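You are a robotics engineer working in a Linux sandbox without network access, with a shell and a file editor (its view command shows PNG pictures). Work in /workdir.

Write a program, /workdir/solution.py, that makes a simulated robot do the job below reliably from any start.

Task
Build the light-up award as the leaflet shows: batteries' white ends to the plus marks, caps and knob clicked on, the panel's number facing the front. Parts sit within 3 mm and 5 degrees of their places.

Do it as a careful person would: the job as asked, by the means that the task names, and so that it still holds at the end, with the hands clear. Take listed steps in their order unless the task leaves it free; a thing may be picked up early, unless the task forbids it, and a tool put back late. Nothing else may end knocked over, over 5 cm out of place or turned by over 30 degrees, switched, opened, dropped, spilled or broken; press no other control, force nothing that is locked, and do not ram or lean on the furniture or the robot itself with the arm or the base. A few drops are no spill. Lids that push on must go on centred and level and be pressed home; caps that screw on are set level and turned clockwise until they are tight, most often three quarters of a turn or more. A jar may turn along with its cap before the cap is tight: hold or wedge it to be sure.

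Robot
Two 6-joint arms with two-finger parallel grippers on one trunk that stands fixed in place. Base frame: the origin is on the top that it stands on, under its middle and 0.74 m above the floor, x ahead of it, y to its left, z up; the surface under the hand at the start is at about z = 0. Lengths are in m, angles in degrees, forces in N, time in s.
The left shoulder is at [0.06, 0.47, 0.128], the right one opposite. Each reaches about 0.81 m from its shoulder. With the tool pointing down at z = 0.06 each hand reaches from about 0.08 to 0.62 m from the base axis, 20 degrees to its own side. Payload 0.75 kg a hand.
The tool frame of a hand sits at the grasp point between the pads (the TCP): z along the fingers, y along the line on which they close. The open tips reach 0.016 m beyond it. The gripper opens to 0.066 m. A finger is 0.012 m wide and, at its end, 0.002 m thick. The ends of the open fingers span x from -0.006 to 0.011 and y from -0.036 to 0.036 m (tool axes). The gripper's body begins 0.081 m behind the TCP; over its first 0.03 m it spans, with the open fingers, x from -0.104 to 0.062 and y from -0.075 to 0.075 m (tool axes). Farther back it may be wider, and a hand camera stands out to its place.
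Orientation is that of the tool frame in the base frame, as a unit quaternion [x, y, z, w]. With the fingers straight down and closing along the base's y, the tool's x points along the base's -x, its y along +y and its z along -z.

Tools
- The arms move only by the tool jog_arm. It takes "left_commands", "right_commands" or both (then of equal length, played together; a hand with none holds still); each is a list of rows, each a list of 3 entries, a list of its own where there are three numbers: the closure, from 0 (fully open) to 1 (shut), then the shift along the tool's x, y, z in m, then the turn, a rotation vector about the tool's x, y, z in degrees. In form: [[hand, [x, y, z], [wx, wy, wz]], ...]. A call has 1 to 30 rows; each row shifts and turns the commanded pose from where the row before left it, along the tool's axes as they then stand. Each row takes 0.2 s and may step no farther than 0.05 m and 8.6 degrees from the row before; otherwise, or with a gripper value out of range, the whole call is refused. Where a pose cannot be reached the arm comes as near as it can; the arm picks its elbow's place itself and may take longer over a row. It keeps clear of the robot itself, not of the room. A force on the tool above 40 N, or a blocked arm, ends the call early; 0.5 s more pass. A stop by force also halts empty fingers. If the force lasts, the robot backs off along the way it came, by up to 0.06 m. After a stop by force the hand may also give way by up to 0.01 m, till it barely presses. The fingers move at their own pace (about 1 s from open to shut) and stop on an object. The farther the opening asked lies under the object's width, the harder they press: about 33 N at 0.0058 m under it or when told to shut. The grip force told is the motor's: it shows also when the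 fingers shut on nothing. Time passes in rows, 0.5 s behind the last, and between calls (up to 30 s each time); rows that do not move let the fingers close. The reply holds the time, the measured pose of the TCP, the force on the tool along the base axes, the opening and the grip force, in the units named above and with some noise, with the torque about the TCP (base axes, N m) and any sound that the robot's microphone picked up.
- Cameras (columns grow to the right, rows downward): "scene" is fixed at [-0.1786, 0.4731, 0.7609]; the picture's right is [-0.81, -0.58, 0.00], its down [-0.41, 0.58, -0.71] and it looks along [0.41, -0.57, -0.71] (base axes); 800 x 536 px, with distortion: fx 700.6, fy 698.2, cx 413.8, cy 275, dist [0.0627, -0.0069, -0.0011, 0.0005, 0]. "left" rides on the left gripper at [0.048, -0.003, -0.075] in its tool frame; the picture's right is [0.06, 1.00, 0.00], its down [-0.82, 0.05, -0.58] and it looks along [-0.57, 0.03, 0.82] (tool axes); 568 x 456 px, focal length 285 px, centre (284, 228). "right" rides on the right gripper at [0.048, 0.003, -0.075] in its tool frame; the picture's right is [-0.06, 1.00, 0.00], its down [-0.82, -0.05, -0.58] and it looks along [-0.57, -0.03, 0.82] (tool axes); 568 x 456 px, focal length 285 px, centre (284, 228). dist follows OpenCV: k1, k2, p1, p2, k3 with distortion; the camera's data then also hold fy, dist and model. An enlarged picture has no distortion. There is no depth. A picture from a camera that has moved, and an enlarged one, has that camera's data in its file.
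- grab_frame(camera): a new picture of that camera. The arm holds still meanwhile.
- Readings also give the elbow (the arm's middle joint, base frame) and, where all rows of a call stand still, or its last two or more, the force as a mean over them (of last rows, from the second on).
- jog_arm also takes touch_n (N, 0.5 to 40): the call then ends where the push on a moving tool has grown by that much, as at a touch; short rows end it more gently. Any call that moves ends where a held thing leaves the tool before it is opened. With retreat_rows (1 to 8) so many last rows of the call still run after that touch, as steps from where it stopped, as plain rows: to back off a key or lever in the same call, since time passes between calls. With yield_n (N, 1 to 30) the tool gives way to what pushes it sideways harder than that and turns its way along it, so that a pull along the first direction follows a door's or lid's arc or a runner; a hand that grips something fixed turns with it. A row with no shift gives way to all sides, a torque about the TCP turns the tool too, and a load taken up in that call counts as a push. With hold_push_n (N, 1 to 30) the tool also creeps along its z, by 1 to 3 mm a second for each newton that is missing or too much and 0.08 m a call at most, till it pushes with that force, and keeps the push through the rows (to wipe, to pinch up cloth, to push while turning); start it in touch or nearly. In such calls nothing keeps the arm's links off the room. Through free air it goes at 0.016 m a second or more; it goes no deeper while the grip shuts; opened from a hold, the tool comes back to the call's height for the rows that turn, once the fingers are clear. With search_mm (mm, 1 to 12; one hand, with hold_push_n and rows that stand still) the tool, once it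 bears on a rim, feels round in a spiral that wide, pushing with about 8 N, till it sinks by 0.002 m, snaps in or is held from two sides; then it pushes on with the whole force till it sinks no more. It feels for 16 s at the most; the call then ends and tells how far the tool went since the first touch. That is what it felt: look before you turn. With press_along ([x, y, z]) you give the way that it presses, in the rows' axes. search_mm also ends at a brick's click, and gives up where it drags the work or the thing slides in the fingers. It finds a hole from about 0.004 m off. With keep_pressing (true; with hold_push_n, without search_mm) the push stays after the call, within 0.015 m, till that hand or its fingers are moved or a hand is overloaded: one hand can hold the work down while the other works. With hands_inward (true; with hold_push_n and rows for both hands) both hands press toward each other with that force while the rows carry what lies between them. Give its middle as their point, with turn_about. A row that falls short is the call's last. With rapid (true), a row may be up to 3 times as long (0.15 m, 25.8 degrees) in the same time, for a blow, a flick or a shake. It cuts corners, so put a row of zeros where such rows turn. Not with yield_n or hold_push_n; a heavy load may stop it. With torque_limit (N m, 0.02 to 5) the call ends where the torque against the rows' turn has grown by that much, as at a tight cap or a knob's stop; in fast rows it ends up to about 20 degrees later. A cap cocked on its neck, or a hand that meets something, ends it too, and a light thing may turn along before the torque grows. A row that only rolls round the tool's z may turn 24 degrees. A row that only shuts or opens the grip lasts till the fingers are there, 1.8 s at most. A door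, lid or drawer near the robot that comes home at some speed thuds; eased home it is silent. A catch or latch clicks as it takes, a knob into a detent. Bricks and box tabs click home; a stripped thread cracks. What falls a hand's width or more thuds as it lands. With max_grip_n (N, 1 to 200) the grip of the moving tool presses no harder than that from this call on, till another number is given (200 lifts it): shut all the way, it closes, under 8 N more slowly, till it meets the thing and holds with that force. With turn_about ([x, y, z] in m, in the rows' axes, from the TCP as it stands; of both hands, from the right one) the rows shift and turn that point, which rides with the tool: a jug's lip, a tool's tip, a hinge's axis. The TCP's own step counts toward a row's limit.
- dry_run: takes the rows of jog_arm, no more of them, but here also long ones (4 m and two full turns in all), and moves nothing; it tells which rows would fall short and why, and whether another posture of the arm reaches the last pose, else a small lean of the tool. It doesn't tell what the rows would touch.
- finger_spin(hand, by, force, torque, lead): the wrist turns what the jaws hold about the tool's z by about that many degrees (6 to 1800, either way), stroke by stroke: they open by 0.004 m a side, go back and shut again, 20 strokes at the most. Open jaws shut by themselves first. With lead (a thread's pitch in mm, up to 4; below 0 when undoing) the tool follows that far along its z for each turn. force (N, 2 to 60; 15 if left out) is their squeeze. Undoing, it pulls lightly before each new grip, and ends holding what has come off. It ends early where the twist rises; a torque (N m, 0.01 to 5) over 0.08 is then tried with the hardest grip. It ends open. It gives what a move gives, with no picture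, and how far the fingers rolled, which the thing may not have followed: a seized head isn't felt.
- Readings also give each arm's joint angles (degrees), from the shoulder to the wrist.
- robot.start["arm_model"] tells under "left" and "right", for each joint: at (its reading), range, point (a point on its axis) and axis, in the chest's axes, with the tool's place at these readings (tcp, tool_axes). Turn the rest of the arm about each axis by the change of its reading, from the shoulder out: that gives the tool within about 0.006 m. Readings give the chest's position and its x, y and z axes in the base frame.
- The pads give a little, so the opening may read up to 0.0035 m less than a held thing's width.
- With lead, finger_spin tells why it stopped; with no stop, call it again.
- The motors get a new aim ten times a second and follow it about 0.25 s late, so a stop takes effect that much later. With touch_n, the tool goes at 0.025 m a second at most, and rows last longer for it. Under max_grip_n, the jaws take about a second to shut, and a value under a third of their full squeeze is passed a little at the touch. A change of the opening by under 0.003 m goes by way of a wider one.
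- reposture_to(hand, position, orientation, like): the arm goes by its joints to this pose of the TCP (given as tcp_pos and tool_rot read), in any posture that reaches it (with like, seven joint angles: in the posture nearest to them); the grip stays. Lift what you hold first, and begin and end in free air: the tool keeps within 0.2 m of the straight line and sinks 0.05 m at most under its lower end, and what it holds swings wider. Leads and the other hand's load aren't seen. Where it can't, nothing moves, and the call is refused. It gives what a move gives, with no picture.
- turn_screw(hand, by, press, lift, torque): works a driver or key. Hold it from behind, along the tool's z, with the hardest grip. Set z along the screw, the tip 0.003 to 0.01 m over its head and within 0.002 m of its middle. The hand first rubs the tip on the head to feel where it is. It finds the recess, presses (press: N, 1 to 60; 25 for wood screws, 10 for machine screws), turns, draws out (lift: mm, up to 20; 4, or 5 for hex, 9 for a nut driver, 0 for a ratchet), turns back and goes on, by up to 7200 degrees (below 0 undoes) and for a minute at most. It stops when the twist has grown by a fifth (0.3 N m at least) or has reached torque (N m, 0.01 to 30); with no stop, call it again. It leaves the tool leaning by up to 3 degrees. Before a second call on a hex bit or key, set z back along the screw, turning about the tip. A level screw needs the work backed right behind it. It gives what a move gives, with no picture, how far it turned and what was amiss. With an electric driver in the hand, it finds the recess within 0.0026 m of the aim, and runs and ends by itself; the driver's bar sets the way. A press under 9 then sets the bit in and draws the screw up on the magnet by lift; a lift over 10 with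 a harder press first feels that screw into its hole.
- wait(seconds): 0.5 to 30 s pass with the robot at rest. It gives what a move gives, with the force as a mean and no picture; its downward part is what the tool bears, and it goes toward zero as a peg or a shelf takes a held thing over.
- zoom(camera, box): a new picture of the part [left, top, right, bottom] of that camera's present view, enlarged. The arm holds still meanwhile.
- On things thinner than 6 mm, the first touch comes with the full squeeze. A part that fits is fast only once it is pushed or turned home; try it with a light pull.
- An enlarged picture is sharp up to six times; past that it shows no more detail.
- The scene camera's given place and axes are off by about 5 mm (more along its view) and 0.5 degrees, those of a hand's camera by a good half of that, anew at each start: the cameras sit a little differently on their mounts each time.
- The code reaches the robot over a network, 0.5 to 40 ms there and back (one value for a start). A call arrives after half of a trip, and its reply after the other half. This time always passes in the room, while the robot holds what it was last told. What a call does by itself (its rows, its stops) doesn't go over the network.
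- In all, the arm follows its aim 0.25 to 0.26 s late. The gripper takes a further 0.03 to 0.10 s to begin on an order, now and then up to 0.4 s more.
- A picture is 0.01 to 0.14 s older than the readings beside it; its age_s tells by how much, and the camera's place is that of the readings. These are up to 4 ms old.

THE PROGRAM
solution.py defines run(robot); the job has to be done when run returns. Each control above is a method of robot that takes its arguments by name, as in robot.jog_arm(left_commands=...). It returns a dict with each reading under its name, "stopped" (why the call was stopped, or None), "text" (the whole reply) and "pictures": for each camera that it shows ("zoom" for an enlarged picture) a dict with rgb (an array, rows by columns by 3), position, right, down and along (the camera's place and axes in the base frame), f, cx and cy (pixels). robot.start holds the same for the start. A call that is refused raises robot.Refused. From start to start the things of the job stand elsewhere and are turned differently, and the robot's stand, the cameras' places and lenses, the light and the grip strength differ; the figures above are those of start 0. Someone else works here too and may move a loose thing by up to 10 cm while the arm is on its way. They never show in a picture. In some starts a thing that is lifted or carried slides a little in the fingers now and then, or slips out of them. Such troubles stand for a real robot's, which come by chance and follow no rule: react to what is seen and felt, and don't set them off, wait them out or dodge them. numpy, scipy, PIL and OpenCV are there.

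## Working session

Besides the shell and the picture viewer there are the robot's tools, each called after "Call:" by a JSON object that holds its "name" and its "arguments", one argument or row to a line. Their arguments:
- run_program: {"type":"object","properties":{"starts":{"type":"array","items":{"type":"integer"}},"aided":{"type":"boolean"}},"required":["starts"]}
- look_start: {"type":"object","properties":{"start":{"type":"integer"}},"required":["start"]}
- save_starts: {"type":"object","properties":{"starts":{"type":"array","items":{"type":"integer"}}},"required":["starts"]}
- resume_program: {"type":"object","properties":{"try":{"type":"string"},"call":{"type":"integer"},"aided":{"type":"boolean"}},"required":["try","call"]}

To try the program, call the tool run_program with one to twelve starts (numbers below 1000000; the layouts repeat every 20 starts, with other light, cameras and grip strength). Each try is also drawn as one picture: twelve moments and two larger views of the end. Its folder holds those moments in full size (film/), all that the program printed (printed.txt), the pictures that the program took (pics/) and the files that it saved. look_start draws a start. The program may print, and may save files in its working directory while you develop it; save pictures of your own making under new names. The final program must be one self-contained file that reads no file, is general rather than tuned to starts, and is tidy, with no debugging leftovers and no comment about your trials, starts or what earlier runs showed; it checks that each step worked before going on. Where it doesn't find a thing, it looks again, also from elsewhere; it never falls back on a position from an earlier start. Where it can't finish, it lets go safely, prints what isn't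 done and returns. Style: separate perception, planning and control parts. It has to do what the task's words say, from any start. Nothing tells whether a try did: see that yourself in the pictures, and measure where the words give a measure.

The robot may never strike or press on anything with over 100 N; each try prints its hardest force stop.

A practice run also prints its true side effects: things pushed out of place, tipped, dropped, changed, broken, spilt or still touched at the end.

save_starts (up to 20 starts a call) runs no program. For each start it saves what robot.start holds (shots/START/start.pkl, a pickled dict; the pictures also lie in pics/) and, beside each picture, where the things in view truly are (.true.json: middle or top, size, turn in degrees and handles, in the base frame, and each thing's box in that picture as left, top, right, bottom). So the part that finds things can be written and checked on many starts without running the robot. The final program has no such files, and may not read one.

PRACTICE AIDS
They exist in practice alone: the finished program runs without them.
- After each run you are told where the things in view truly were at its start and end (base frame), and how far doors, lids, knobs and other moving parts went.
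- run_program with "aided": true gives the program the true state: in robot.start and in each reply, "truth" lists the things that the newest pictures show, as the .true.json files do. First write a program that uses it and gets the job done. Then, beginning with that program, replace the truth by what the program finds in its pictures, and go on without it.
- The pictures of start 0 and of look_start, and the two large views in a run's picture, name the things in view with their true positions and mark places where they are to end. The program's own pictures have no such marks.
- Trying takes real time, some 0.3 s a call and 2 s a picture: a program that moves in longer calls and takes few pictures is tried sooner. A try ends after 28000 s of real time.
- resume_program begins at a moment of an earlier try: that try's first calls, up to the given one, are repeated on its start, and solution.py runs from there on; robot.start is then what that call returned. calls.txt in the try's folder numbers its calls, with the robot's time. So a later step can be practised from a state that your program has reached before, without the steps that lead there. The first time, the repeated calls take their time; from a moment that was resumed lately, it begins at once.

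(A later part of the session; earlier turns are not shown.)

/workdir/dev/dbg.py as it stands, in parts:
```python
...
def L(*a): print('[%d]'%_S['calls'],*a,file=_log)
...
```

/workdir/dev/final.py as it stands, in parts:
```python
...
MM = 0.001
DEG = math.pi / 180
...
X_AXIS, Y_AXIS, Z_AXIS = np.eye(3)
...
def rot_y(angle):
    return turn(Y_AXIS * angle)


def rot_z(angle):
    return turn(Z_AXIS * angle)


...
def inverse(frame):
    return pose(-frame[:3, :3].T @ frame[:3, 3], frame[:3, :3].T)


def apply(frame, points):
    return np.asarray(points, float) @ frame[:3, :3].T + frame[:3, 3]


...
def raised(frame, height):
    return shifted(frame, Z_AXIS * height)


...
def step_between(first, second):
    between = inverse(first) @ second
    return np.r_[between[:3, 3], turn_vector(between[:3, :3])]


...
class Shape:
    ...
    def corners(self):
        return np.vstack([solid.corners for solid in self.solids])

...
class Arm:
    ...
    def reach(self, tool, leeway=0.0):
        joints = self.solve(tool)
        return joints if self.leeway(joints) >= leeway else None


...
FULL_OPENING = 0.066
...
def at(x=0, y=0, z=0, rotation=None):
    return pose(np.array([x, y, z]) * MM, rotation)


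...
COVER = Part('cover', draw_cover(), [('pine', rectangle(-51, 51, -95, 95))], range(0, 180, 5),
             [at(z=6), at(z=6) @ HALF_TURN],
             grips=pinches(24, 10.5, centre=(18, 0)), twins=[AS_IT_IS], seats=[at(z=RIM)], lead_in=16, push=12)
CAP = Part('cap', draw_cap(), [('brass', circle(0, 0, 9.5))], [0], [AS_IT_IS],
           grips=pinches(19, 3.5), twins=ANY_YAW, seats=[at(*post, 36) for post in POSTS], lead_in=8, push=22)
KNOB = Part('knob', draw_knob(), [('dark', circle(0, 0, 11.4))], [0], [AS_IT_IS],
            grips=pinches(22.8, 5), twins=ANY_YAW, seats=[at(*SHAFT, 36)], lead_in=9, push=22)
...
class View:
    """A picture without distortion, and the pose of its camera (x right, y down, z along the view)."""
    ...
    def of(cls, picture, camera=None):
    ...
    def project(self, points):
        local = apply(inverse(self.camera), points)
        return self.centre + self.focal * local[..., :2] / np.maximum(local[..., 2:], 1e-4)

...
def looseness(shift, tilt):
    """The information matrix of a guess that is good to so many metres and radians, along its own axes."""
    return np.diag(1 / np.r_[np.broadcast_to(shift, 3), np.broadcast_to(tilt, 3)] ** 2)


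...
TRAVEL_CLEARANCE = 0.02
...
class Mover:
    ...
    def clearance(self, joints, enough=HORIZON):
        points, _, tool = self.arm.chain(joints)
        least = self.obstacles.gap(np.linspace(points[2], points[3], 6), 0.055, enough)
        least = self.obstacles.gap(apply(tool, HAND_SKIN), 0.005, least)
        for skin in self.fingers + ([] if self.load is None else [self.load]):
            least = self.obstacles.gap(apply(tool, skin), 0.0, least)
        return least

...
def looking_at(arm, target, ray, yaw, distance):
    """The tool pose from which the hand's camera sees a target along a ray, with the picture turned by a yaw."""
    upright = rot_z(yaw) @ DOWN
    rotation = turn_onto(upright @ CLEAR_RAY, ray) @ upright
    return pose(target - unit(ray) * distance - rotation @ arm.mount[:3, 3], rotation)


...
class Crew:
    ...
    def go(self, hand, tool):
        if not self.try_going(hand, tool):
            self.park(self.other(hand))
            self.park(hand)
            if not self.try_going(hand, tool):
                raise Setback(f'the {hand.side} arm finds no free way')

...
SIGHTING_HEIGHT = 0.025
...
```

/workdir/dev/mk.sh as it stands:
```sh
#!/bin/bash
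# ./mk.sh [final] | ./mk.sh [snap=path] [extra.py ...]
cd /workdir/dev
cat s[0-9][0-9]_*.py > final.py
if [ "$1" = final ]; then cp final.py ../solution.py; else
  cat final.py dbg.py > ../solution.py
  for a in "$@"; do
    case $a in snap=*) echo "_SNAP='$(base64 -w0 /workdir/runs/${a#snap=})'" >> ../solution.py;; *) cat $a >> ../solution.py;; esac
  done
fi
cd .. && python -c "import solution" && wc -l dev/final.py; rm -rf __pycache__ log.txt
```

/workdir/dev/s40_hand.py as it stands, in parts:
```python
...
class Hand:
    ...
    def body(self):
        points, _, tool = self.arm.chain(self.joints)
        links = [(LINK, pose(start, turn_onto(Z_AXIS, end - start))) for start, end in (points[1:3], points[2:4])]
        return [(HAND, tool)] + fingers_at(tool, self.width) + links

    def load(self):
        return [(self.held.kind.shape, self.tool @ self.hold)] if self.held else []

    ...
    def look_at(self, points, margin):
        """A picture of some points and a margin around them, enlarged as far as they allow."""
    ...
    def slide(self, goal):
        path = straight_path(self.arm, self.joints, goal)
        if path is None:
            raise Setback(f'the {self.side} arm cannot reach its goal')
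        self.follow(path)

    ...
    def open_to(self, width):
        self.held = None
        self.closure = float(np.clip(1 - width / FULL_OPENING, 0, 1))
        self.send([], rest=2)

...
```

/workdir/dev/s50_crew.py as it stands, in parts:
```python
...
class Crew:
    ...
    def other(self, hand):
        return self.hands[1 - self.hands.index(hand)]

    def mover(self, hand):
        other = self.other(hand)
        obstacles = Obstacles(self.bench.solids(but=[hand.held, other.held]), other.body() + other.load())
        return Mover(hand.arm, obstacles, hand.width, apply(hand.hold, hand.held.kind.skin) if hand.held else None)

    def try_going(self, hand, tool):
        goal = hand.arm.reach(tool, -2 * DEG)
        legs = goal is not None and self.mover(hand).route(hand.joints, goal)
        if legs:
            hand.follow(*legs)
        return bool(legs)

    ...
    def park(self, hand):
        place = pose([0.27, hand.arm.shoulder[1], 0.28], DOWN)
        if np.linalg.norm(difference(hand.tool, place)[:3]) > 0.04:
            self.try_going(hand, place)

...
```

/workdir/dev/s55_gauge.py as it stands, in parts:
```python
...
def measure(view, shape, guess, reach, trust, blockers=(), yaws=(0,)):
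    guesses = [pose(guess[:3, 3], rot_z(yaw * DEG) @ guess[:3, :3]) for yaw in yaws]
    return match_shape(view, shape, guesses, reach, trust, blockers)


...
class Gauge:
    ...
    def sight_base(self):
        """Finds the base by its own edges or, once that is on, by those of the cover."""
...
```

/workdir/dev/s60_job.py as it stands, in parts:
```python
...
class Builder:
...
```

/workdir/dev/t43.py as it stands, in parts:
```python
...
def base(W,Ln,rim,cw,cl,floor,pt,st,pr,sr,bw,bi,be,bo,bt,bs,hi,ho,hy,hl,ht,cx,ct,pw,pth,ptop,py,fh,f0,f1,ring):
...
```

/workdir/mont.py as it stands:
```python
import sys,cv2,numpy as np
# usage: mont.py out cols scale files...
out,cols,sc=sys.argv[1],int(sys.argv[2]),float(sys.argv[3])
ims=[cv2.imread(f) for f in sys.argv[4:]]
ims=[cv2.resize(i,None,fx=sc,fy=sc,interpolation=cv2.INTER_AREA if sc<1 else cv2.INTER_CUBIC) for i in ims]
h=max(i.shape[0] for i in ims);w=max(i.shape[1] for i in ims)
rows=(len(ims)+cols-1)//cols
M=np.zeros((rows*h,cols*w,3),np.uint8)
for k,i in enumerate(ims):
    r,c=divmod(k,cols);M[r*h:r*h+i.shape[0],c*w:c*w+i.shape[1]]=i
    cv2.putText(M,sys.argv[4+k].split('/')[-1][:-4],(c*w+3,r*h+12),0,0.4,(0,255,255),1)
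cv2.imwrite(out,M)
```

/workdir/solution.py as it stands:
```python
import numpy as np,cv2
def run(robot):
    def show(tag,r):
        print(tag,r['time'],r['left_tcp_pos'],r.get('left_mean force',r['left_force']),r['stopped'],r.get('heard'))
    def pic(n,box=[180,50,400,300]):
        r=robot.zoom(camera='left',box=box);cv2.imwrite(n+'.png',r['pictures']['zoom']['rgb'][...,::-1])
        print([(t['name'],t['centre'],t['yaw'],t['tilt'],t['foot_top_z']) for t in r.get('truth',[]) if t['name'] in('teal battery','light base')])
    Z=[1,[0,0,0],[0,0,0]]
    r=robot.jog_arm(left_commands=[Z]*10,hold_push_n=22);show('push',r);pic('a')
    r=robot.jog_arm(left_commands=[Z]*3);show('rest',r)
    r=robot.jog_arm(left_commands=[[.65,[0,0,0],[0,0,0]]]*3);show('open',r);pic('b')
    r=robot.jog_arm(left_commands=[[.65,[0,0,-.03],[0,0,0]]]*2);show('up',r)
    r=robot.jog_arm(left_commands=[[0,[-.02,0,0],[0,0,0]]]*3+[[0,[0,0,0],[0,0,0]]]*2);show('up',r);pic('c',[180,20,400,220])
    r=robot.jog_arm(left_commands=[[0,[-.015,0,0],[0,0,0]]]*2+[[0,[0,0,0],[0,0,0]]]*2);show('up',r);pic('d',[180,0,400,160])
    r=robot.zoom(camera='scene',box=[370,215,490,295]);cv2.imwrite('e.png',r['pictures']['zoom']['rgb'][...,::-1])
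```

```bash
cd /workdir; grep -n -E "INSTALL|PICK|CHECK|SOUND|aimed False|SETBACK" runs/014_start103/log.txt | sed -n 14,60p | cut -c1-150; sed -n '/^\[245\]/,/^\[340\]/p' runs/014_start103/log.txt | grep -v -E "l aim|r aim" | cut -c1-120; cat dev/s25_cal.py; python mont.py /tmp/m.png 3 1 runs/014_start103/fits/06{2,3,4,5,6,7}.jpg
```

```text
164:[198]   aimed False [-0.58 -0.01 -4.32  0.45  0.26 -0.02]
166:[199]   aimed False [-0.49  0.02 -4.12  0.46  0.26 -0.01]
175:[208] SOUND snap
183:[213] CHECK [ 0.6   0.24  0.75 -1.33  0.03 -0.24]
184:[213] INSTALL cover [ 0.  0. 28.] cpu 4
189:[219] PICK cover right tilt 0 cost 0.2 [ 341.1  -319.46   21.8 ]
241:[264] CHECK [-0.    0.01 -0.   -0.01  0.01 -0.01]
242:[264] INSTALL cap [18. 81. 36.] cpu 6
243:[264] PICK cap right tilt 10 cost 0.6 [ 195.83 -242.86   13.97]
266:[284]   aimed False [-0.74  0.04 -3.48 -0.05  0.27  0.07]
281:[297]   aimed False [-0.62 -1.28 -0.8   0.03  0.11  0.19]
283:[298]   aimed False [-0.53 -1.3  -0.5   0.02  0.12  0.09]
329:[335] SOUND snap
336:[339] CHECK [ 0.97  1.01 -2.1   0.57  0.1   0.07]
337:[339] INSTALL cap [ 18. -81.  36.] cpu 8
338:[339] PICK cap right tilt 0 cost 0.4 [179.03 -92.32  12.68]
370:[364]   aimed False [  0.23  -0.84  -0.61  -0.46  -0.11 -17.83]
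372:[365]   aimed False [  0.03  -0.75  -0.51  -0.46  -0.1  -17.82]
383:[374] SOUND snap
391:[379] CHECK [-0.99 -0.14 -1.02 -0.66  0.42  0.45]
392:[379] INSTALL knob [-28. -81.  36.] cpu 9
393:[379] PICK knob right tilt 0 cost 0.1 [ 195.81 -312.23   18.19]
436:[414] SOUND snap
442:[417] CHECK [ 0.98 -0.58  2.3   0.08 -0.5   0.24]
443:[417] INSTALL panel [18.  0. 22.] cpu 10
445:[419] PICK panel left tilt 0 cost 0.1 [397.98 248.29  15.49]
479:[445]   aimed False [ 0.32  0.19 -3.03 -1.09 -0.54 -0.03]
481:[446]   aimed False [ 0.2   0.53 -3.06 -1.05 -0.55 -0.04]
488:[452]   aimed False [-0.8   0.66 -3.06 -0.98 -0.52 -0.22]
490:[453]   aimed False [-0.8   0.66 -3.06 -0.98 -0.52 -0.22]
497:[459]   aimed False [-0.54 -0.77 -3.8  -1.34 -0.61 -0.2 ]
499:[460]   aimed False [-0.54 -0.77 -3.8  -1.34 -0.61 -0.2 ]
535:[489]   aimed False [-0.85  1.06 -3.92 -0.77 -0.06 -0.01]
537:[490]   aimed False [-0.86  1.16 -3.91 -0.76 -0.03  0.  ]
544:[496]   aimed False [-1.09  1.72 -3.4  -0.75  0.1   0.19]
546:[497]   aimed False [-1.18  1.64 -3.49 -0.74  0.06  0.17]
553:[503]   aimed False [ 1.2   1.09 -3.07 -0.95 -0.15 -0.05]
555:[504]   aimed False [ 1.22  1.   -2.85 -0.94 -0.16 -0.09]
587:[529]   aimed False [-1.03  1.15 -4.81  0.45 -0.16 -0.17]
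589:[530]   aimed False [-1.91  2.36 -4.81  0.57  0.01 -0.19]
627:[559]   aimed False [-0.79  0.02 -5.13 -1.9  -0.    0.05]
629:[560]   aimed False [-0.95  0.22 -5.22 -1.85  0.02  0.1 ]
636:[566]   aimed False [ 0.11  0.06 -4.81 -1.93 -0.08 -0.27]
638:[567]   aimed False [ 0.11  0.06 -4.83 -1.94 -0.09 -0.26]
645:[573]   aimed False [-0.31  0.1  -4.71 -1.96  0.03 -0.26]
647:[574]   aimed False [-0.41 -0.07 -4.7  -1.99  0.07 -0.25]
651:[576] SETBACK the panel does not go in
[245]     r relax [281.2  -4.3  92.1] b -6.6 w 23.5 part [ 0.4  0.7 48.9]
[245]   aimed True [-0.17 -0.17 -4.92 -0.53 -0.12  0.21]
[246]     r sink_to [282.   -2.7  92.1] b -2.4 w 23.5 part [ 1.3  2.5 48.9]
[247]     r sink_to [282.2  -2.8  89.8] b -1.4 w 23.5 part [ 1.5  2.2 46.6]
[248]     r sink_to [281.7  -3.6  85. ] b -4.8 w 23.5 part [ 0.9  1.1 41.9]
[249]     r sink_to [281.7  -3.5  85. ] b -2.6 w 23.5 part [ 0.9  1.2 41.8]
[250]     r sink_to [281.5  -3.8  82. ] b -1.6 w 23.5 part [ 0.7  0.9 38.8]
[251]     r push_down [281.5  -3.1  80.1] b -1.8 w 23.5 part [ 0.7  1.5 36.9]
[252]     r push_down [281.5  -3.2  78.6] b -0.5 w 23.5 part [ 0.7  1.4 35.4]
[253]     r push_down [281.6  -2.9  76. ] b -0.0 w 23.5 part [ 0.8  1.7 32.8]
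[254]     r push_down [281.7  -3.   73.7] b -0.3 w 23.5 part [ 0.9  1.7 30.5]
[255]     r push_down [281.8  -2.7  70.7] b 1.3 w 23.5 part [ 1.1  2.  27.5]
[256]     r push_down [281.9  -2.6  70.6] b 10.8 w 23.5 part [ 1.1  2.1 27.4]
[257]     r push_down [281.9  -2.6  70.6] b 5.2 w 23.5 part [ 1.1  2.2 27.4]
[258]     r push_down [281.8  -2.6  70.6] b 11.2 w 23.5 part [ 1.1  2.1 27.4]
[259]     r push_down [281.8  -2.5  70.5] b 15.6 w 23.5 part [ 1.1  2.3 27.3]
[260]     r ease_off [281.8  -2.5  70.5] b 5.8 w 23.5 part [ 1.1  2.3 27.3]
[261]     r ease_off [281.9  -2.5  70.5] b 0.7 w 23.5 part [ 1.2  2.3 27.3]
[262]     r open_to [281.9  -2.5  70.5] b -2.7 w 32.4
[263]     r follow [282.1  -3.1 104.3] b -7.6 w 32.4
[264]   fit#30 cover sup 0.96 n 339 d [ 1.3  1.7 -0.3 -0.2  0.1  0. ] sd [0.05 0.13 0.14]
[264]   fit#31 cover sup 0.96 n 346 d [-0.  0. -0. -0.  0. -0.] sd [0.05 0.13 0.14]
[264] CHECK [-0.    0.01 -0.   -0.01  0.01 -0.01]
[264] INSTALL cap [18. 81. 36.] cpu 6
[264] PICK cap right tilt 10 cost 0.6 [ 195.83 -242.86   13.97]
[265]     r open_to [282.   -2.6 105.4] b -7.0 w 32.4
[267]     r follow [ 196.5 -235.7   75. ] b -2.6 w 32.4
[268]   fit#32 cap sup 0.83 n 130 d [ 0.3  2.2  1.8  0.4  0.1 -0.3] sd [0.05 0.06 0.22]
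[269]     r follow [ 196.5 -234.    56.8] b -2.4 w 32.4
[270]     r follow [ 196.8 -233.5   40.6] b -2.4 w 32.4
[270]   aimed True [ 0.15  0.8  -1.84  0.61 -0.32  0.2 ]
[271]     r sink_to [ 196.8 -233.8   38. ] b -2.3 w 32.4
[272]     r sink_to [ 196.5 -234.5   35.8] b -5.7 w 32.4
[273]     r shut [ 196.4 -234.6   35.6] b -2.3 w 17.5
[274]     r follow [ 196.4 -235.    61.6] b -12.0 w 17.5 part [ -65.3 -239.1   26.8]
[275]   fit#33 cap sup 0.90 n 95 d [ 0.1  0.  -0.3 -0.1  0.1  0. ] sd [0.06 0.07 0.21]
[275]   hold [ 2.13 -0.08 20.89] up [10.14 -0.08]
[277]     r follow [279.2  73.6 101.7] b -0.6 w 17.5 part [17.1 81.3 66.5]
[278]   fit#34 cap sup 0.93 n 102 d [ 0.1 -0.   0.3 -0.2 -0.3  0.1] sd [0.07 0.07 0.2 ]
[278]   hold [ 2.16  0.01 20.59] up [10.35 -0.34]
[279]   fit#35 cover sup 0.96 n 389 d [ 2.3  0.8  1.1 -0.2  0.2 -0.1] sd [0.08 0.08 0.15]
[279]   REL [14.72 79.65 66.22] [-0.3 -0.5  0.3]
[280]   fit#36 pin0 sup 0.88 n 25 d [-1.   1.4 -0.  -0.  -0.   0. ] sd [0.03 0.05 0.15]
[281]     r follow [281.8  74.5  81.6] b -3.2 w 17.5 part [17.1 81.1 45.9]
[284]   aimed False [-0.74  0.04 -3.48 -0.05  0.27  0.07]
[285]     r sink_to [282.7  76.9  92.3] b -0.6 w 17.5 part [18.4 84.2 56.8]
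[286]     r sink_to [282.2  76.6  90.5] b -5.7 w 17.5 part [17.8 83.8 54.9]
[287]     r sink_to [282.4  76.9  90.3] b -1.0 w 17.5 part [18.  84.1 54.8]
[288]     r sink_to [282.3  76.6  88. ] b -1.3 w 17.5 part [17.9 83.8 52.4]
[289]     r sink_to [282.1  76.1  85.1] b -1.7 w 17.5 part [17.7 83.2 49.5]
[290]     r sink_to [282.1  75.8  84.1] b -0.2 w 17.5 part [17.7 82.8 48.6]
[291]   fit#37 cap sup 0.97 n 103 d [-0.1 -0.1 -0.2 -0.3  0.2  0. ] sd [0.07 0.08 0.22]
[291]   hold [ 2.04 -0.06 20.73] up [10.64 -0.12]
[297]   aimed False [-0.62 -1.28 -0.8   0.03  0.11  0.19]
[298]     r relax [282.   76.8  80.3] b -2.7 w 17.5 part [17.5 83.7 44.5]
[298]   aimed False [-0.53 -1.3  -0.5   0.02  0.12  0.09]
[302]   aimed True [ 0.06 -0.24 -0.04  0.33 -0.51  2.36]
[303]     r relax [281.4  75.7  79.8] b -4.0 w 17.5 part [16.9 82.5 44. ]
[303]   aimed True [ 0.11 -0.1  -0.04  0.36 -0.58  2.37]
[304]     r sink_to [281.4  75.8  79.8] b -4.4 w 17.5 part [16.9 82.5 44. ]
[305]     r sink_to [281.4  75.8  79.8] b 0.1 w 17.5 part [16.9 82.5 44. ]
[306]     r sink_to [281.5  76.7  78.8] b 7.4 w 17.5 part [17.  83.6 43.1]
[307]   fit#38 cap sup 0.82 n 104 d [-0.  -0.9  0.5 -6.6  0.3 -0. ] sd [0.12 0.09 0.23]
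[307]   hold [ 1.21 -0.03 20.03] up [17.05 -0.18]
[308]     r follow [281.9  73.4  94.1] b -1.7 w 17.5 part [17.2 81.2 59.4]
[309]   fit#39 cap sup 0.89 n 103 d [-0.1 -0.2 -0.  -1.3  0.4  0.1] sd [0.07 0.05 0.19]
[309]   hold [ 1.01 -0.11 19.99] up [18.27  0.16]
[310]   fit#40 cover sup 0.94 n 359 d [-0.1 -0.  -0.1  0.  -0.1  0. ] sd [0.08 0.06 0.15]
[310]   REL [17.53 80.36 59.34] [-2.1  0.7 -0.3]
[311]   fit#41 pin0 sup 0.00 n 0 d [ 0.  0.  0.  0. -0. -0.] sd [1.   1.   0.15]
[312]     r follow [282.5  73.   81.2] b -1.9 w 17.5 part [18.1 81.2 46.7]
[313]   aimed True [-0.04  0.47 -0.75  0.05 -0.09 -0.03]
[314]     r sink_to [282.1  71.6  84.7] b -1.0 w 17.5 part [17.9 80.2 50.4]
[315]     r sink_to [282.4  71.6  83.1] b -0.7 w 17.5 part [18.2 80.3 48.8]
[316]   fit#42 cap sup 0.92 n 103 d [-0.   0.  -0.   0.1  0.1  0.1] sd [0.07 0.05 0.2 ]
[316]   hold [ 1.01 -0.15 20.02] up [18.22  0.31]
[322]   aimed True [ 0.3  -0.2  -6.45 -0.55 -0.06 -0.39]
[323]     r relax [282.4  73.1  86.1] b -5.2 w 17.5 part [18.1 81.9 51.9]
[323]   aimed True [ 0.18 -0.17 -7.85 -0.43 -0.1  -0.43]
[324]     r sink_to [283.1  73.9  85.6] b -0.2 w 17.5 part [18.8 82.8 51.3]
[325]     r sink_to [282.4  73.5  84.3] b -4.6 w 17.5 part [18.1 82.3 50. ]
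[326]     r sink_to [281.4  73.6  80.3] b -4.4 w 17.5 part [17.  82.2 46. ]
[327]     r sink_to [281.3  73.6  78.1] b -3.1 w 17.5 part [16.9 82.2 43.7]
[328]     r sink_to [281.4  73.6  78. ] b -0.2 w 17.5 part [17.  82.2 43.7]
[329]     r sink_to [281.4  73.5  77.8] b -0.3 w 17.5 part [17.  82.1 43.5]
[330]     r sink_to [281.5  73.4  77.6] b 1.6 w 17.5 part [17.1 82.  43.3]
[331]     r sink_to [281.6  73.3  77.3] b 3.9 w 17.5 part [17.3 81.9 43. ]
[332]     r sink_to [281.3  73.1  72. ] b -0.1 w 17.5 part [16.8 81.5 37.5]
[333]     r push_down [281.3  73.3  72. ] b 0.5 w 17.5 part [16.8 81.7 37.5]
[334]     r push_down [281.5  73.5  71.7] b 6.5 w 17.5 part [17.  81.9 37.3]
[335] SOUND snap
[335]     r push_down [281.4  73.4  69.9] b 11.0 w 17.5 part [16.9 81.9 35.5]
[336]     r ease_off [281.4  73.4  69.9] b 3.8 w 17.5 part [16.9 81.9 35.5]
[337]     r open_to [281.5  73.3  69.9] b -3.4 w 26.5
[338]     r follow [282.2  72.9 105.1] b -6.9 w 26.5
[339]   fit#43 cover sup 0.96 n 439 d [-0.   0.3 -0.1 -0.   0.1 -0. ] sd [0.06 0.06 0.15]
[339]   fit#44 cap sup 0.85 n 130 d [-1.  -1.  -2.1 -0.6 -0.1  0.1] sd [0.15 0.12 0.73]
[339] CHECK [ 0.97  1.01 -2.1   0.57  0.1   0.07]
[339] INSTALL cap [ 18. -81.  36.] cpu 8
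[339] PICK cap right tilt 0 cost 0.4 [179.03 -92.32  12.68]
[340]     r open_to [282.3  73.6 108.5] b -3.3 w 32.4


# ======================================================================================================================
# Perception: calibrating the arms on the base
# ======================================================================================================================

class HandView(View):
    """A picture of a hand's camera, with the joint readings from which its pose follows."""

    def __init__(self, picture, arm, reading, opening):
        super().__init__(picture['rgb'], None, picture['f'], np.array([picture['cx'], picture['cy']]) - PIXEL_MIDDLE,
                         source=arm.side)
        self.arm, self.reading, self.opening = arm, reading, opening
        self.repose()

    def repose(self):
        self.tool = self.arm.tool(self.reading + self.arm.offsets)
        self.camera = self.tool @ self.arm.mount
        self.riders, self.valid = [], np.ones_like(self.valid)
        self.add_riders(fingers_at(inverse(self.arm.mount), self.opening))


def whitener(information, shift, tilt):
    """Scales a pose error to standard deviations, given a fit's information and a floor of doubt."""
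    return np.linalg.cholesky(np.linalg.inv(np.linalg.inv(information) + np.linalg.inv(looseness(shift, tilt)))).T


def sight_fingers(views):
    """The camera's pose on the tool as the open fingers show it, and the whitener of its error."""
    both = Shape()
    both.edges = np.vstack([finger.edges + np.r_[place[:3, 3], np.zeros(11)]
                            for finger, place in fingers_at(np.eye(4), views[0].opening)])
    mount = views[0].arm.mount
    plain = [View(view.rgb, mount, view.focal, view.centre) for view in views]
    starts = [pose(np.array([x, y, 0]) * MM) for x in (-4, 0, 4) for y in (-4, 0, 4)]
    trust = looseness(4 * MM, 0.4 * DEG)
    best = max((fit_shape(plain[::2], both, start, np.eye(4), trust, reaches=(12, 8, 6, 4, 3)) for start in starts),
               key=lambda fit: fit.support)
    fit = fit_shape(plain, both, best.place, np.eye(4), trust, reaches=(3, 2, 2))
    return inverse(fit.place) @ mount, whitener(fit.information, 0.4 * MM, 0.3 * DEG)


class Calibration:
    """Solves for both arms' joint offsets and camera mounts, and for the base's place, from sightings of the base."""

    DOUBT = np.r_[[2 * DEG] * 6, [3 * MM] * 3, [0.3 * DEG] * 3]
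    BASE_DOUBT = np.array([0.05, 0.05, 10 * DEG])

    def __init__(self, arms, base):
        self.arms, self.given_mounts = arms, [arm.mount.copy() for arm in arms]
        self.first_guess = pose([*base[:2, 3], BOARD_TOP], rot_z(heading(base[:3, 0])))
        self.base = self.first_guess
        self.sightings, self.fingers = [], {}
        self.unknowns = np.zeros(27)

    def sight(self, view, guess):
        """Adds a view, if it shows the base near a guessed pose."""
        if view.shows(view.project(apply(guess, BASE.edges[:, :3]))).mean() < 0.45:
            return
        ray = unit(guess[:3, 3] - view.eye)
        guesses = [pose(guess[:3, 3] + ray * depth, turn(ray * roll * DEG) @ guess[:3, :3])
                   for roll in (0, -3, 3, -6, 6) for depth in (0, -0.012, 0.012)]
        fit = match_shape(view, BASE, guesses, 0.04, looseness(0.03, 6 * DEG))
        if fit.support > 0.72 and fit.count > 300:
            self.sightings.append((self.arms.index(view.arm), view.reading, inverse(view.camera) @ fit.place,
                                   whitener(fit.information, 0.4 * MM, 0.08 * DEG)))

    def unpack(self, unknowns):
        x, y, yaw = unknowns[24:] * self.BASE_DOUBT
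        values = unknowns[:24].reshape(2, 12) * self.DOUBT
        mounts = [stepped(np.eye(4), value[6:]) @ given for value, given in zip(values, self.given_mounts)]
        return values[:, :6], mounts, self.first_guess @ pose([x, y, 0], rot_z(yaw))

    def errors(self, unknowns):
        offsets, mounts, base = self.unpack(unknowns)
        errors = [unknowns]
        for index, reading, seen, scale in self.sightings:
            camera = self.arms[index].tool(reading + offsets[index]) @ mounts[index]
            errors.append(scale @ step_between(camera @ seen, base))
        for arm, (mount, scale) in self.fingers.items():
            errors.append(scale @ step_between(np.eye(4), mount @ inverse(mounts[self.arms.index(arm)])))
        return np.concatenate(errors)

    def solve(self):
        for loss in ('linear', 'cauchy'):
            self.unknowns = least_squares(self.errors, self.unknowns, loss=loss, f_scale=3, max_nfev=6).x
        offsets, mounts, self.base = self.unpack(self.unknowns)
        for arm, offset, mount in zip(self.arms, offsets, mounts):
            arm.offsets, arm.mount = offset, mount
```

View /tmp/m.png

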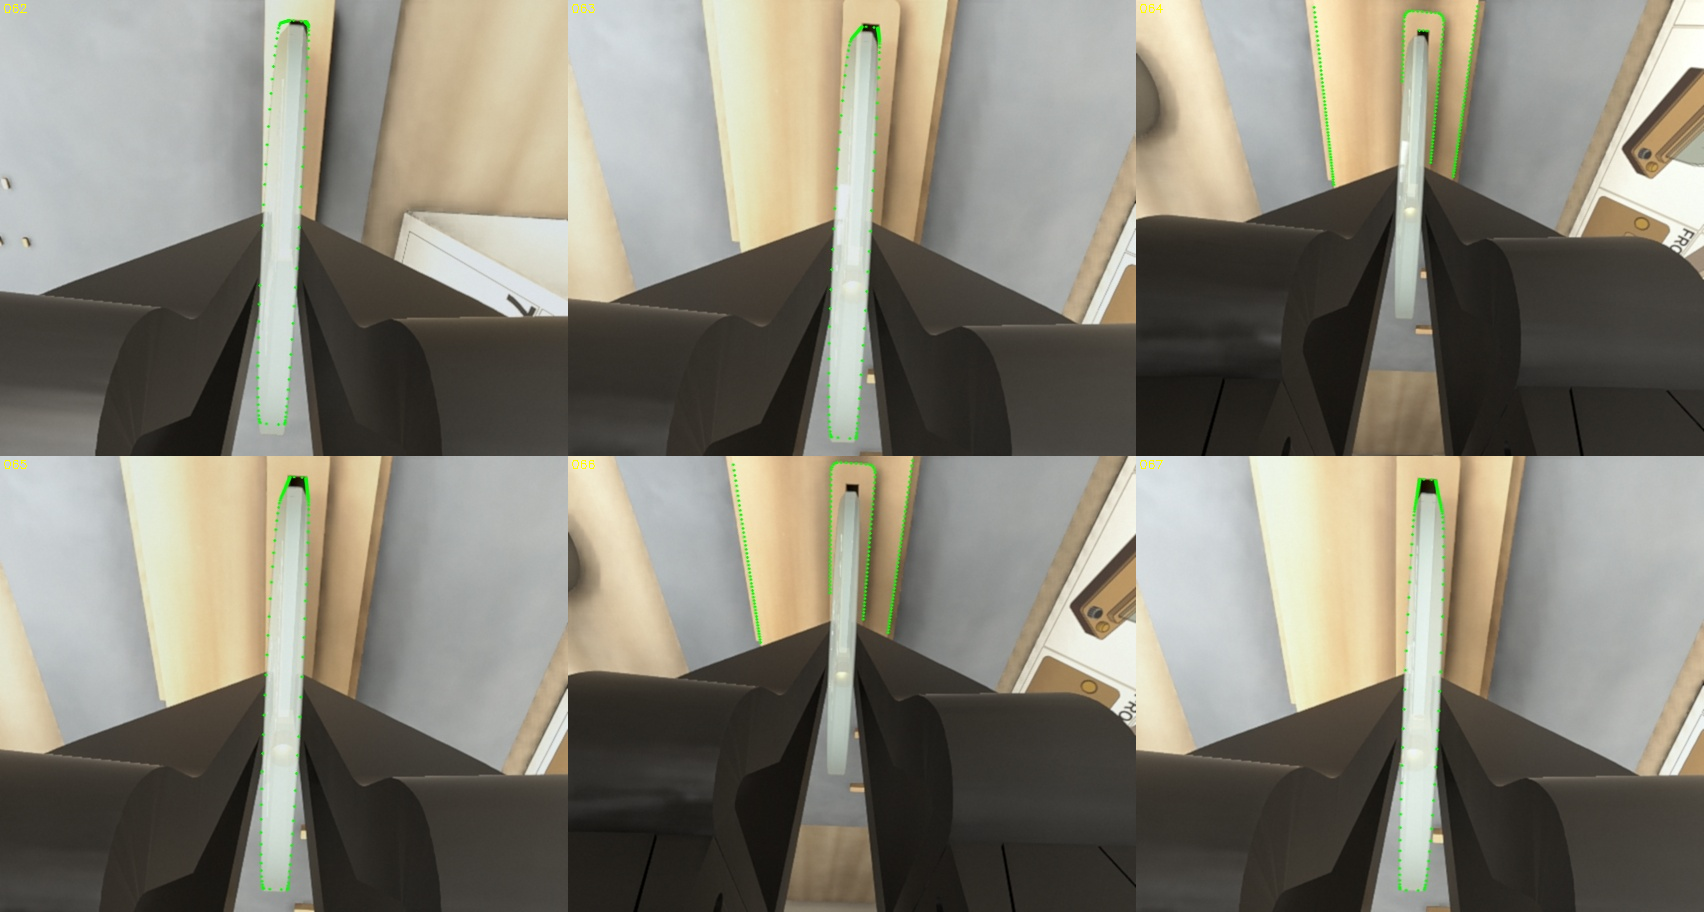

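```bash
cd /workdir; ls runs; grep -n "spectator\|def watch" runs/010_start103/solution.py; sed -n '/^def spectator_poses/,/^# ====/p' runs/010_start103/solution.py | head -40; sed -n '/def by_spectator/,/^# ====/p' runs/010_start103/solution.py | head -50;  sed -n '/    def watch/,/^$/p' runs/010_start103/solution.py; ls runs/014_start103/film
```

```text
002_start13
003_start0
004_start3
004_start5
005_start0
005_start2
005_start7
006_start17
006_start5
007_start15
007_start7
008_start106
008_start109
009_start100
009_start101
009_start103
009_start104
009_start108
009_start109
009_start112
009_start115
009_start117
009_start118
010_start103
010_start115
011_start103
012_start103
013_start103
014_start103
1675:    def by_spectator(self):
1676:        hand, spectator = self.hand, self.crew.other(self.hand)
1679:        view = spectator.look_at(np.vstack([low, apply(self.base, COVER.shape.corners())]), 0.015)
1702:def spectator_poses(mover, target, azimuth, subjects, blockers):
1817:    def watch(self, gauge, azimuth):
1818:        hand, spectator = gauge.hand, self.crew.other(gauge.hand)
1819:        spectator.open_to(FULL_OPENING)
1822:        poses = spectator_poses(self.crew.mover(spectator), target, azimuth, subjects, hand.body())
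1823:        if not any(self.crew.try_going(spectator, tool) for tool in itertools.islice(poses, 6)):
1839:            gauge.by_spectator()
1841:            gauge.by_spectator()
1843:        look = gauge.by_spectator if watched else gauge.by_own_eye
1928:_wrap(Gauge,'by_own_eye',_rel);_wrap(Gauge,'by_spectator',_rel)
def spectator_poses(mover, target, azimuth, subjects, blockers):
    """Poses from which an arm's camera has a good side view of placed shapes, best first."""
    points = np.vstack([apply(place, shape.edges[::7, :3]) for shape, place in subjects])
    options = []
    for swing, dip, distance, yaw in itertools.product((0, -15, 15, -30, 30), (28, 38, 48), (0.22, 0.27, 0.33),
                                                       range(0, 360, 45)):
        ray = rot_z(azimuth + swing * DEG) @ rot_y(dip * DEG) @ X_AXIS
        tool = looking_at(mover.arm, target, ray, yaw * DEG, distance)
        joints = mover.arm.reach(tool, 3 * DEG)
        if joints is not None:
            options.append(((swing / 20) ** 2 + ((dip - 28) / 15) ** 2 + ((distance - 0.2) / 0.07) ** 2, joints, tool))
    for _, joints, tool in sorted(options, key=lambda option: option[0]):
        if mover.clearance(joints) > TRAVEL_CLEARANCE:
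            eye = View(np.zeros((1, 1, 3), np.uint8), tool @ mover.arm.mount, 1, (0, 0),
                       riders=fingers_at(inverse(mover.arm.mount), FULL_OPENING))
            if eye.hidden(points, blockers).mean() < 0.3:
                yield tool


# ======================================================================================================================
    def by_spectator(self):
        hand, spectator = self.hand, self.crew.other(self.hand)
        shape, place = hand.load()[0]
        low = apply(place, shape.corners()[shape.corners()[:, 2] < 0.04])
        view = spectator.look_at(np.vstack([low, apply(self.base, COVER.shape.corners())]), 0.015)
        base = self.find_base(view, self.base, hand.body() + hand.load())
        guess = base @ inverse(self.base) @ place
        fit = measure(view, shape, guess, 6 * MM, self.trust, hand.body())
        if fit.support < 0.4:
            raise Setback(f'the {hand.held.kind.name} is not where it should be')
        hand.hold = hand.hold @ inverse(guess) @ fit.place
        self.trust = np.linalg.inv(np.linalg.inv(fit.information) + np.linalg.inv(looseness(0.4 * MM, 0.2 * DEG)))


def weigh_up(hand):
    """Measures how the held part sits between the fingers."""
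    shape, place = hand.load()[0]
    view = hand.look_at(apply(place, shape.corners()), 6 * MM)
    place = view.tool @ hand.hold
    axes = np.kron(np.eye(2), hand.hold[:3, :3])
    trust = axes.T @ looseness(np.array([1.5, 1, 1.2]) * MM, np.array([1, 1.5, 1]) * DEG) @ axes
    fit = measure(view, shape, place, 4 * MM, trust)
    if fit.support < 0.4:
        raise Setback(f'the {hand.held.kind.name} does not sit in the fingers as it should')
    hand.hold = inverse(view.tool) @ fit.place


def spectator_poses(mover, target, azimuth, subjects, blockers):
    """Poses from which an arm's camera has a good side view of placed shapes, best first."""
    points = np.vstack([apply(place, shape.edges[::7, :3]) for shape, place in subjects])
    options = []
    for swing, dip, distance, yaw in itertools.product((0, -15, 15, -30, 30), (28, 38, 48), (0.22, 0.27, 0.33),
                                                       range(0, 360, 45)):
        ray = rot_z(azimuth + swing * DEG) @ rot_y(dip * DEG) @ X_AXIS
        tool = looking_at(mover.arm, target, ray, yaw * DEG, distance)
        joints = mover.arm.reach(tool, 3 * DEG)
        if joints is not None:
            options.append(((swing / 20) ** 2 + ((dip - 28) / 15) ** 2 + ((distance - 0.2) / 0.07) ** 2, joints, tool))
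    for _, joints, tool in sorted(options, key=lambda option: option[0]):
        if mover.clearance(joints) > TRAVEL_CLEARANCE:
            eye = View(np.zeros((1, 1, 3), np.uint8), tool @ mover.arm.mount, 1, (0, 0),
                       riders=fingers_at(inverse(mover.arm.mount), FULL_OPENING))
            if eye.hidden(points, blockers).mean() < 0.3:
                yield tool


# ======================================================================================================================
    def watch(self, gauge, azimuth):
        hand, spectator = gauge.hand, self.crew.other(gauge.hand)
        spectator.open_to(FULL_OPENING)
        target = apply(gauge.base, [0.01, 0, 0.045])
        subjects = [(COVER.shape, raised(gauge.base, RIM * MM))]
        poses = spectator_poses(self.crew.mover(spectator), target, azimuth, subjects, hand.body())
        if not any(self.crew.try_going(spectator, tool) for tool in itertools.islice(poses, 6)):
            raise Setback('the other hand cannot get a view')

00_166s.png
01_196s.png
02_219s.png
03_257s.png
04_302s.png
05_342s.png
06_406s.png
07_452s.png
08_532s.png
09_623s.png
10_691s.png
11_793s.png
```

```bash
cd /workdir/dev; cat e1.py | head -20; cat > e2.py <<'EOF'
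def spectator_poses(mover, target, azimuth):
    options = []
    for swing, dip, distance, yaw in itertools.product((0, -8, 8), (20, 28, 38, 48), (0.18, 0.22, 0.27, 0.33), range(0, 360, 45)):
        ray = rot_z(azimuth + swing * DEG) @ rot_y(dip * DEG) @ X_AXIS
        tool = looking_at(mover.arm, target, ray, yaw * DEG, distance)
        joints = mover.arm.reach(tool, 3 * DEG)
        if joints is not None:
            options.append(((swing / 10) ** 2 + ((dip - 25) / 15) ** 2 + ((distance - 0.18) / 0.07) ** 2, joints, tool,(swing,dip,distance,yaw)))
    for _, joints, tool, o in sorted(options, key=lambda option: option[0]):
        if mover.clearance(joints) > TRAVEL_CLEARANCE:
            L('try',o);yield tool
def _insert(self,hand,thing,handling,gauge):
    kind, seat = thing.kind, inverse(self.bench.base.place) @ handling.goal
    hand.hold=_S['hold0']
    entry=lambda: gauge.base @ raised(seat, kind.lead_in) @ inverse(hand.hold)
    self.crew.go(hand, raised(entry(), SIGHTING_HEIGHT));gauge.sight_base()
    hand.slide(raised(entry(), 9 * MM))
    sp=self.crew.other(hand);sp.open_to(FULL_OPENING)
    shape,place=hand.load()[0]
    L('own',step_between(gauge.base,place)/np.r_[[MM]*3,[DEG]*3])
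    def both(view):
        bl=hand.body()
        f=measure(view,COVER.shape,raised(gauge.base,.028),.012,looseness(8*MM,1.5*DEG),bl+hand.load()+[(t.kind.shape,gauge.base@t.seat) for t in self.bench.parts if t.kind in(CAP,KNOB)])
        b=raised(f.place,0)@at(z=-28)
        g=measure(view,shape,b@inverse(gauge.base)@place,.006,looseness(3*MM,1.5*DEG),bl)
        L('SEEN',step_between(b,g.place)/np.r_[[MM]*3,[DEG]*3])
    target=apply(gauge.base,[.018,0,.07])
    pts=np.vstack([apply(place,shape.corners()),apply(raised(gauge.base,.028),COVER.shape.corners())])
    for az in (90,70,50,30,110,130):
        if any(self.crew.try_going(sp,t) for t in itertools.islice(spectator_poses(self.crew.mover(sp),target,az*DEG),4)):
            L('AZ',az);both(sp.look_at(pts,.012))
    self.crew.park(sp)
    v=View.of(self.crew.robot.grab_frame(camera='scene')['pictures']['scene']);u=v.project(pts);a,b=u.min(0)-20,u.max(0)+20
    both(View.of(self.crew.robot.zoom(camera='scene',box=[int(x) for x in(*a,*b)])['pictures']['zoom']))
    raise KeyError
Builder.insert=_insert
def weigh_up(h): _S['hold0']=h.hold
EOF
./mk.sh snap=014_start103/snap_417.pkl e2.py
```

```text
def _collect(b):
    if b.bench.base.place is None: b.scout.survey()
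    out=[];rng=np.random.default_rng(1);things=[b.bench.of_kind(k)[0] for k in ORDER]+[b.bench.base]
    for hand in b.crew.hands:
        b.crew.park(b.crew.other(hand));hand.open_to(FULL_OPENING)
        for t in things:
            if t.place is None: continue
            c=apply(t.place,t.kind.middle);n=0
            for k in range(150):
                az=rng.uniform(0,6.28);dip=rng.uniform(25,90)*DEG;ray=rot_z(az)@rot_y(dip)@X_AXIS
                T=looking_at(hand.arm,c,ray,az+math.pi*(rng.random()<.5)+rng.uniform(-1,1),.125+1.25*t.kind.radius+rng.uniform(0,.03))
                if hand.arm.reach(T,3*DEG) is None or b.crew.mover(hand).clearance(hand.arm.reach(T))<.02: continue
                if not b.crew.try_going(hand,T): continue
                v=hand.look_at(apply(t.place,t.kind.shape.corners()),.012)
                out.append(dict(kind=t.kind.name,place=t.place,rgb=v.rgb,camera=v.camera,focal=v.focal,centre=v.centre,tool=v.tool,opening=v.opening,side=hand.side));n+=1
                if n>=6: break
    pickle.dump(out,open('views.pkl','wb'))
Builder.build=_collect
1879 dev/final.py
```

Call:
{"name": "resume_program", "arguments": {
  "try": "014_start103",
  "call": 417
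}}

```text
start 103: the program ran to its end; ended at 706 s after 35 calls; force stops 0; side effects: ls panel is still touched; picture: runs/015_start103/film.png
truly, at the start (base frame, m): led bar middle [0.365, 0.065, 0.023], turned 83.0 degrees; slotted cover middle [0.338, -0.319, 0.033], turned 30.0 degrees; engraved panel middle [0.392, 0.25, 0.082], turned -90.0 degrees; teal battery middle [0.134, -0.048, 0.022], turned -6.0 degrees; teal battery middle [0.175, 0.259, 0.022], turned 68.0 degrees; dome cap middle [0.174, -0.09, 0.022], turned 68.0 degrees; dome cap middle [0.192, -0.24, 0.022], turned -90.0 degrees; dimmer knob middle [0.192, -0.31, 0.023], turned -90.0 degrees; light base middle [0.257, 0.0, 0.038], turned -90.0 degrees; light kit board middle [0.277, 0.0, 0.019], turned -90.0 degrees; light-up award leaflet middle [0.558, 0.0, 0.133], turned -90.0 degrees
truly, at the end (base frame, m): led bar middle [0.277, 0.0, 0.029], turned 90.0 degrees; slotted cover middle [0.259, 0.001, 0.054], turned -90.0 degrees; engraved panel middle [0.278, 0.002, 0.143], turned -90.0 degrees; dome cap middle [0.276, -0.081, 0.058], turned 83.0 degrees; dome cap middle [0.276, 0.081, 0.058], turned 90.0 degrees; dimmer knob middle [0.23, -0.081, 0.06], turned 7.0 degrees; light base middle [0.258, 0.0, 0.038], turned -90.0 degrees; light kit board middle [0.277, 0.0, 0.019], turned -90.0 degrees; light-up award leaflet middle [0.558, 0.0, 0.133], turned -90.0 degrees
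t).build()
    ~~~~~~~~~~~~~~~~~~~~^^
  File "solution.py", line 1756, in build
    self.install(kind, seat)
    ~~~~~~~~~~~~^^^^^^^^^^^^
  File "solution.py", line 1905, in w
    r=f(*a,**k)
  File "solution.py", line 1782, in install
    self.insert(hand, thing, handling, gauge)
    ~~~~~~~~~~~^^^^^^^^^^^^^^^^^^^^^^^^^^^^^^
  File "solution.py", line 1995, in _insert
    raise KeyError
KeyError
```

```bash
cd /workdir; cat runs/015_start103/log.txt | cut -c1-150 | head -70; python mont.py /tmp/m.png 3 1 $(ls runs/015_start103/fits/*.jpg | sed -n '4~2p')
```

```text
[417] INSTALL panel [18.  0. 22.] cpu 1
[419] NEWKEY left_mean force [-0.07, -0.04, 0.2]
[419] NEWKEY right_mean force [5.57, 0.53, 3.21]
[419]     r follow [ 267.  -472.6  280.4] b -9.1 w 30.2
[419] PICK panel left tilt 0 cost 0.1 [397.98 248.29  15.49]
[420]     l open_to [265.5 472.2 282.4] b -9.1 w 20.5
[421]     l follow [399.1 256.5 171.8] b -0.6 w 20.5
[422]   fit#1 stand sup 0.95 n 207 d [-2.2  0.2 -0.4  0.2  0.5 -0.2] sd [0.45 0.18 0.46]
[423]     l follow [397.1 257.7 151.8] b -1.1 w 20.5
[424]     l follow [397.3 256.9 135.2] b -0.6 w 20.5
[424]   aimed True [-0.49 -0.01 -0.57  0.11 -0.64 -0.13]
[425]     l sink_to [397.  257.  133.1] b -0.4 w 20.5
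[426]     l sink_to [396.6 256.7 130. ] b -4.1 w 20.5
[427]     l shut [396.6 256.9 130. ] b -2.7 w 5.4
[428]     l follow [395.3 257.8 167.4] b -9.5 w 5.4 part [130.7 252.   37.5]
[429]     l follow [279.9   7.6 200.2] b -8.2 w 5.4 part [18.   1.9 70.3]
[430] NEWKEY taken 
[430]   fit#2 cover sup 0.87 n 182 d [ 2.4  1.   0.3 -0.2  0.4 -0.1] sd [0.08 0.23 0.39]
[430]   REL [16.92 -0.15 70.07] [ 0.8 -0.5  0. ]
[431]     l follow [283.4   7.1 182. ] b -1.8 w 5.4 part [17.9  0.6 51.9]
[432]     r open_to [ 264.5 -473.4  280. ] b -9.2 w 65.9
[432] own [17.87  0.56 51.86  0.81  0.08 -0.19]
[432] try (0, 28, 0.22, 225)
[434]     r follow [ 254.2 -133.2  134.1] b -3.6 w 65.9
[434] AZ 90
[435]   fit#3 cover sup 0.89 n 399 d [-0.3  1.2  1.5  0.6 -0.5  0.1] sd [0.04 0.16 0.13]
[435]   fit#4 panel sup 0.97 n 76 d [ 0.5 -0.9 -1.4  0.2  0.1  0.2] sd [0.5  1.89 1.51]
[435] SEEN [18.41 -0.3  50.45  1.    0.15  0.03]
[435] try (0, 28, 0.22, 180)
[437]     r follow [ 208.3 -108.2  147.2] b -3.8 w 65.9
[437] AZ 70
[438]   fit#5 cover sup 0.95 n 293 d [ 0.9  0.7  1.8  0.4 -0.7 -0.2] sd [0.09 0.19 0.18]
[438]   fit#6 panel sup 0.75 n 254 d [ 1.1  0.3  4.3 -0.8 -0.1 -0.1] sd [0.11 0.38 0.12]
[438] SEEN [18.99  0.92 56.19  0.02 -0.06 -0.27]
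[438] try (0, 28, 0.22, 180)
[439]     r follow [175.7 -83.2 136.4] b -3.4 w 65.9
[439] AZ 50
[440]   fit#7 cover sup 0.89 n 421 d [ 0.4  0.5  1.2  0.3 -0.7 -0.2] sd [0.14 0.11 0.15]
[440]   fit#8 panel sup 0.84 n 190 d [ 0.8 -0.   4.9 -1.3  0.2 -0.3] sd [0.32 0.36 0.18]
[440] SEEN [18.7   0.57 56.7  -0.52  0.28 -0.46]
[440] try (0, 28, 0.22, 225)
[441]     r follow [165.2 -75.5 121.5] b -2.8 w 65.9
[441] AZ 30
[442]   fit#9 cover sup 0.98 n 424 d [-0.3  1.   1.1  0.3 -0.7 -0.2] sd [0.2  0.08 0.17]
[442]   fit#10 panel sup 0.77 n 164 d [ 1.4 -0.8 -3.2 -0.5 -1.2  0.8] sd [0.48 0.34 0.35]
[442] SEEN [19.22 -0.27 48.65  0.37 -1.14  0.65]
[442] try (0, 28, 0.22, 315)
[442] try (0, 20, 0.22, 225)
[445]     r follow [ 298.  -135.5  126.5] b -3.3 w 65.9
[445] AZ 110
[446]   fit#11 cover sup 0.89 n 445 d [ 0.1  0.6  1.   0.5 -0.6  0.1] sd [0.09 0.2  0.13]
[446]   fit#12 panel sup 0.80 n 156 d [ 1.3 -0.   7.1 -1.3 -0.3  0.3] sd [0.16 0.51 0.15]
[446] SEEN [19.19  0.56 58.98 -0.46 -0.17  0.12]
[446] try (0, 28, 0.22, 270)
[447]     r follow [ 349.1 -119.8  130.2] b -3.2 w 65.9
[447] AZ 130
[448]   fit#13 cover sup 0.89 n 441 d [ 0.  -0.5  0.7  0.3 -0.5  0.2] sd [0.15 0.14 0.15]
[448]   fit#14 panel sup 0.71 n 125 d [ 0.4  1.1  4.3 -0.9 -0.1  0.2] sd [0.57 0.68 0.52]
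[448] SEEN [18.32  1.65 56.16 -0.05  0.02  0.01]
[450]     r follow [ 268.6 -470.8  281.9] b -9.3 w 65.9
[452]   fit#15 cover sup 0.83 n 348 d [-11.1 -13.   -9.2  -0.3   0.   -0.4] sd [0.18 0.1  0.8 ]
[452]   fit#16 panel sup 0.70 n 77 d [-0.6  0.4 -1.6 -0.2  2.1  0.4] sd [0.69 0.23 2.29]
[452] SEEN [17.31  1.   50.29  0.61  2.14  0.17]
[452] Traceback (most recent call last):
  File "solution.py", line 1955, in run
    try: _run(_R(robot))
         ~~~~^^^^^^^^^^^
  File "solution.py", line 1879, in run
    Builder(robot).build()
    ~~~~~~~~~~~~~~~~~~~~^^
```

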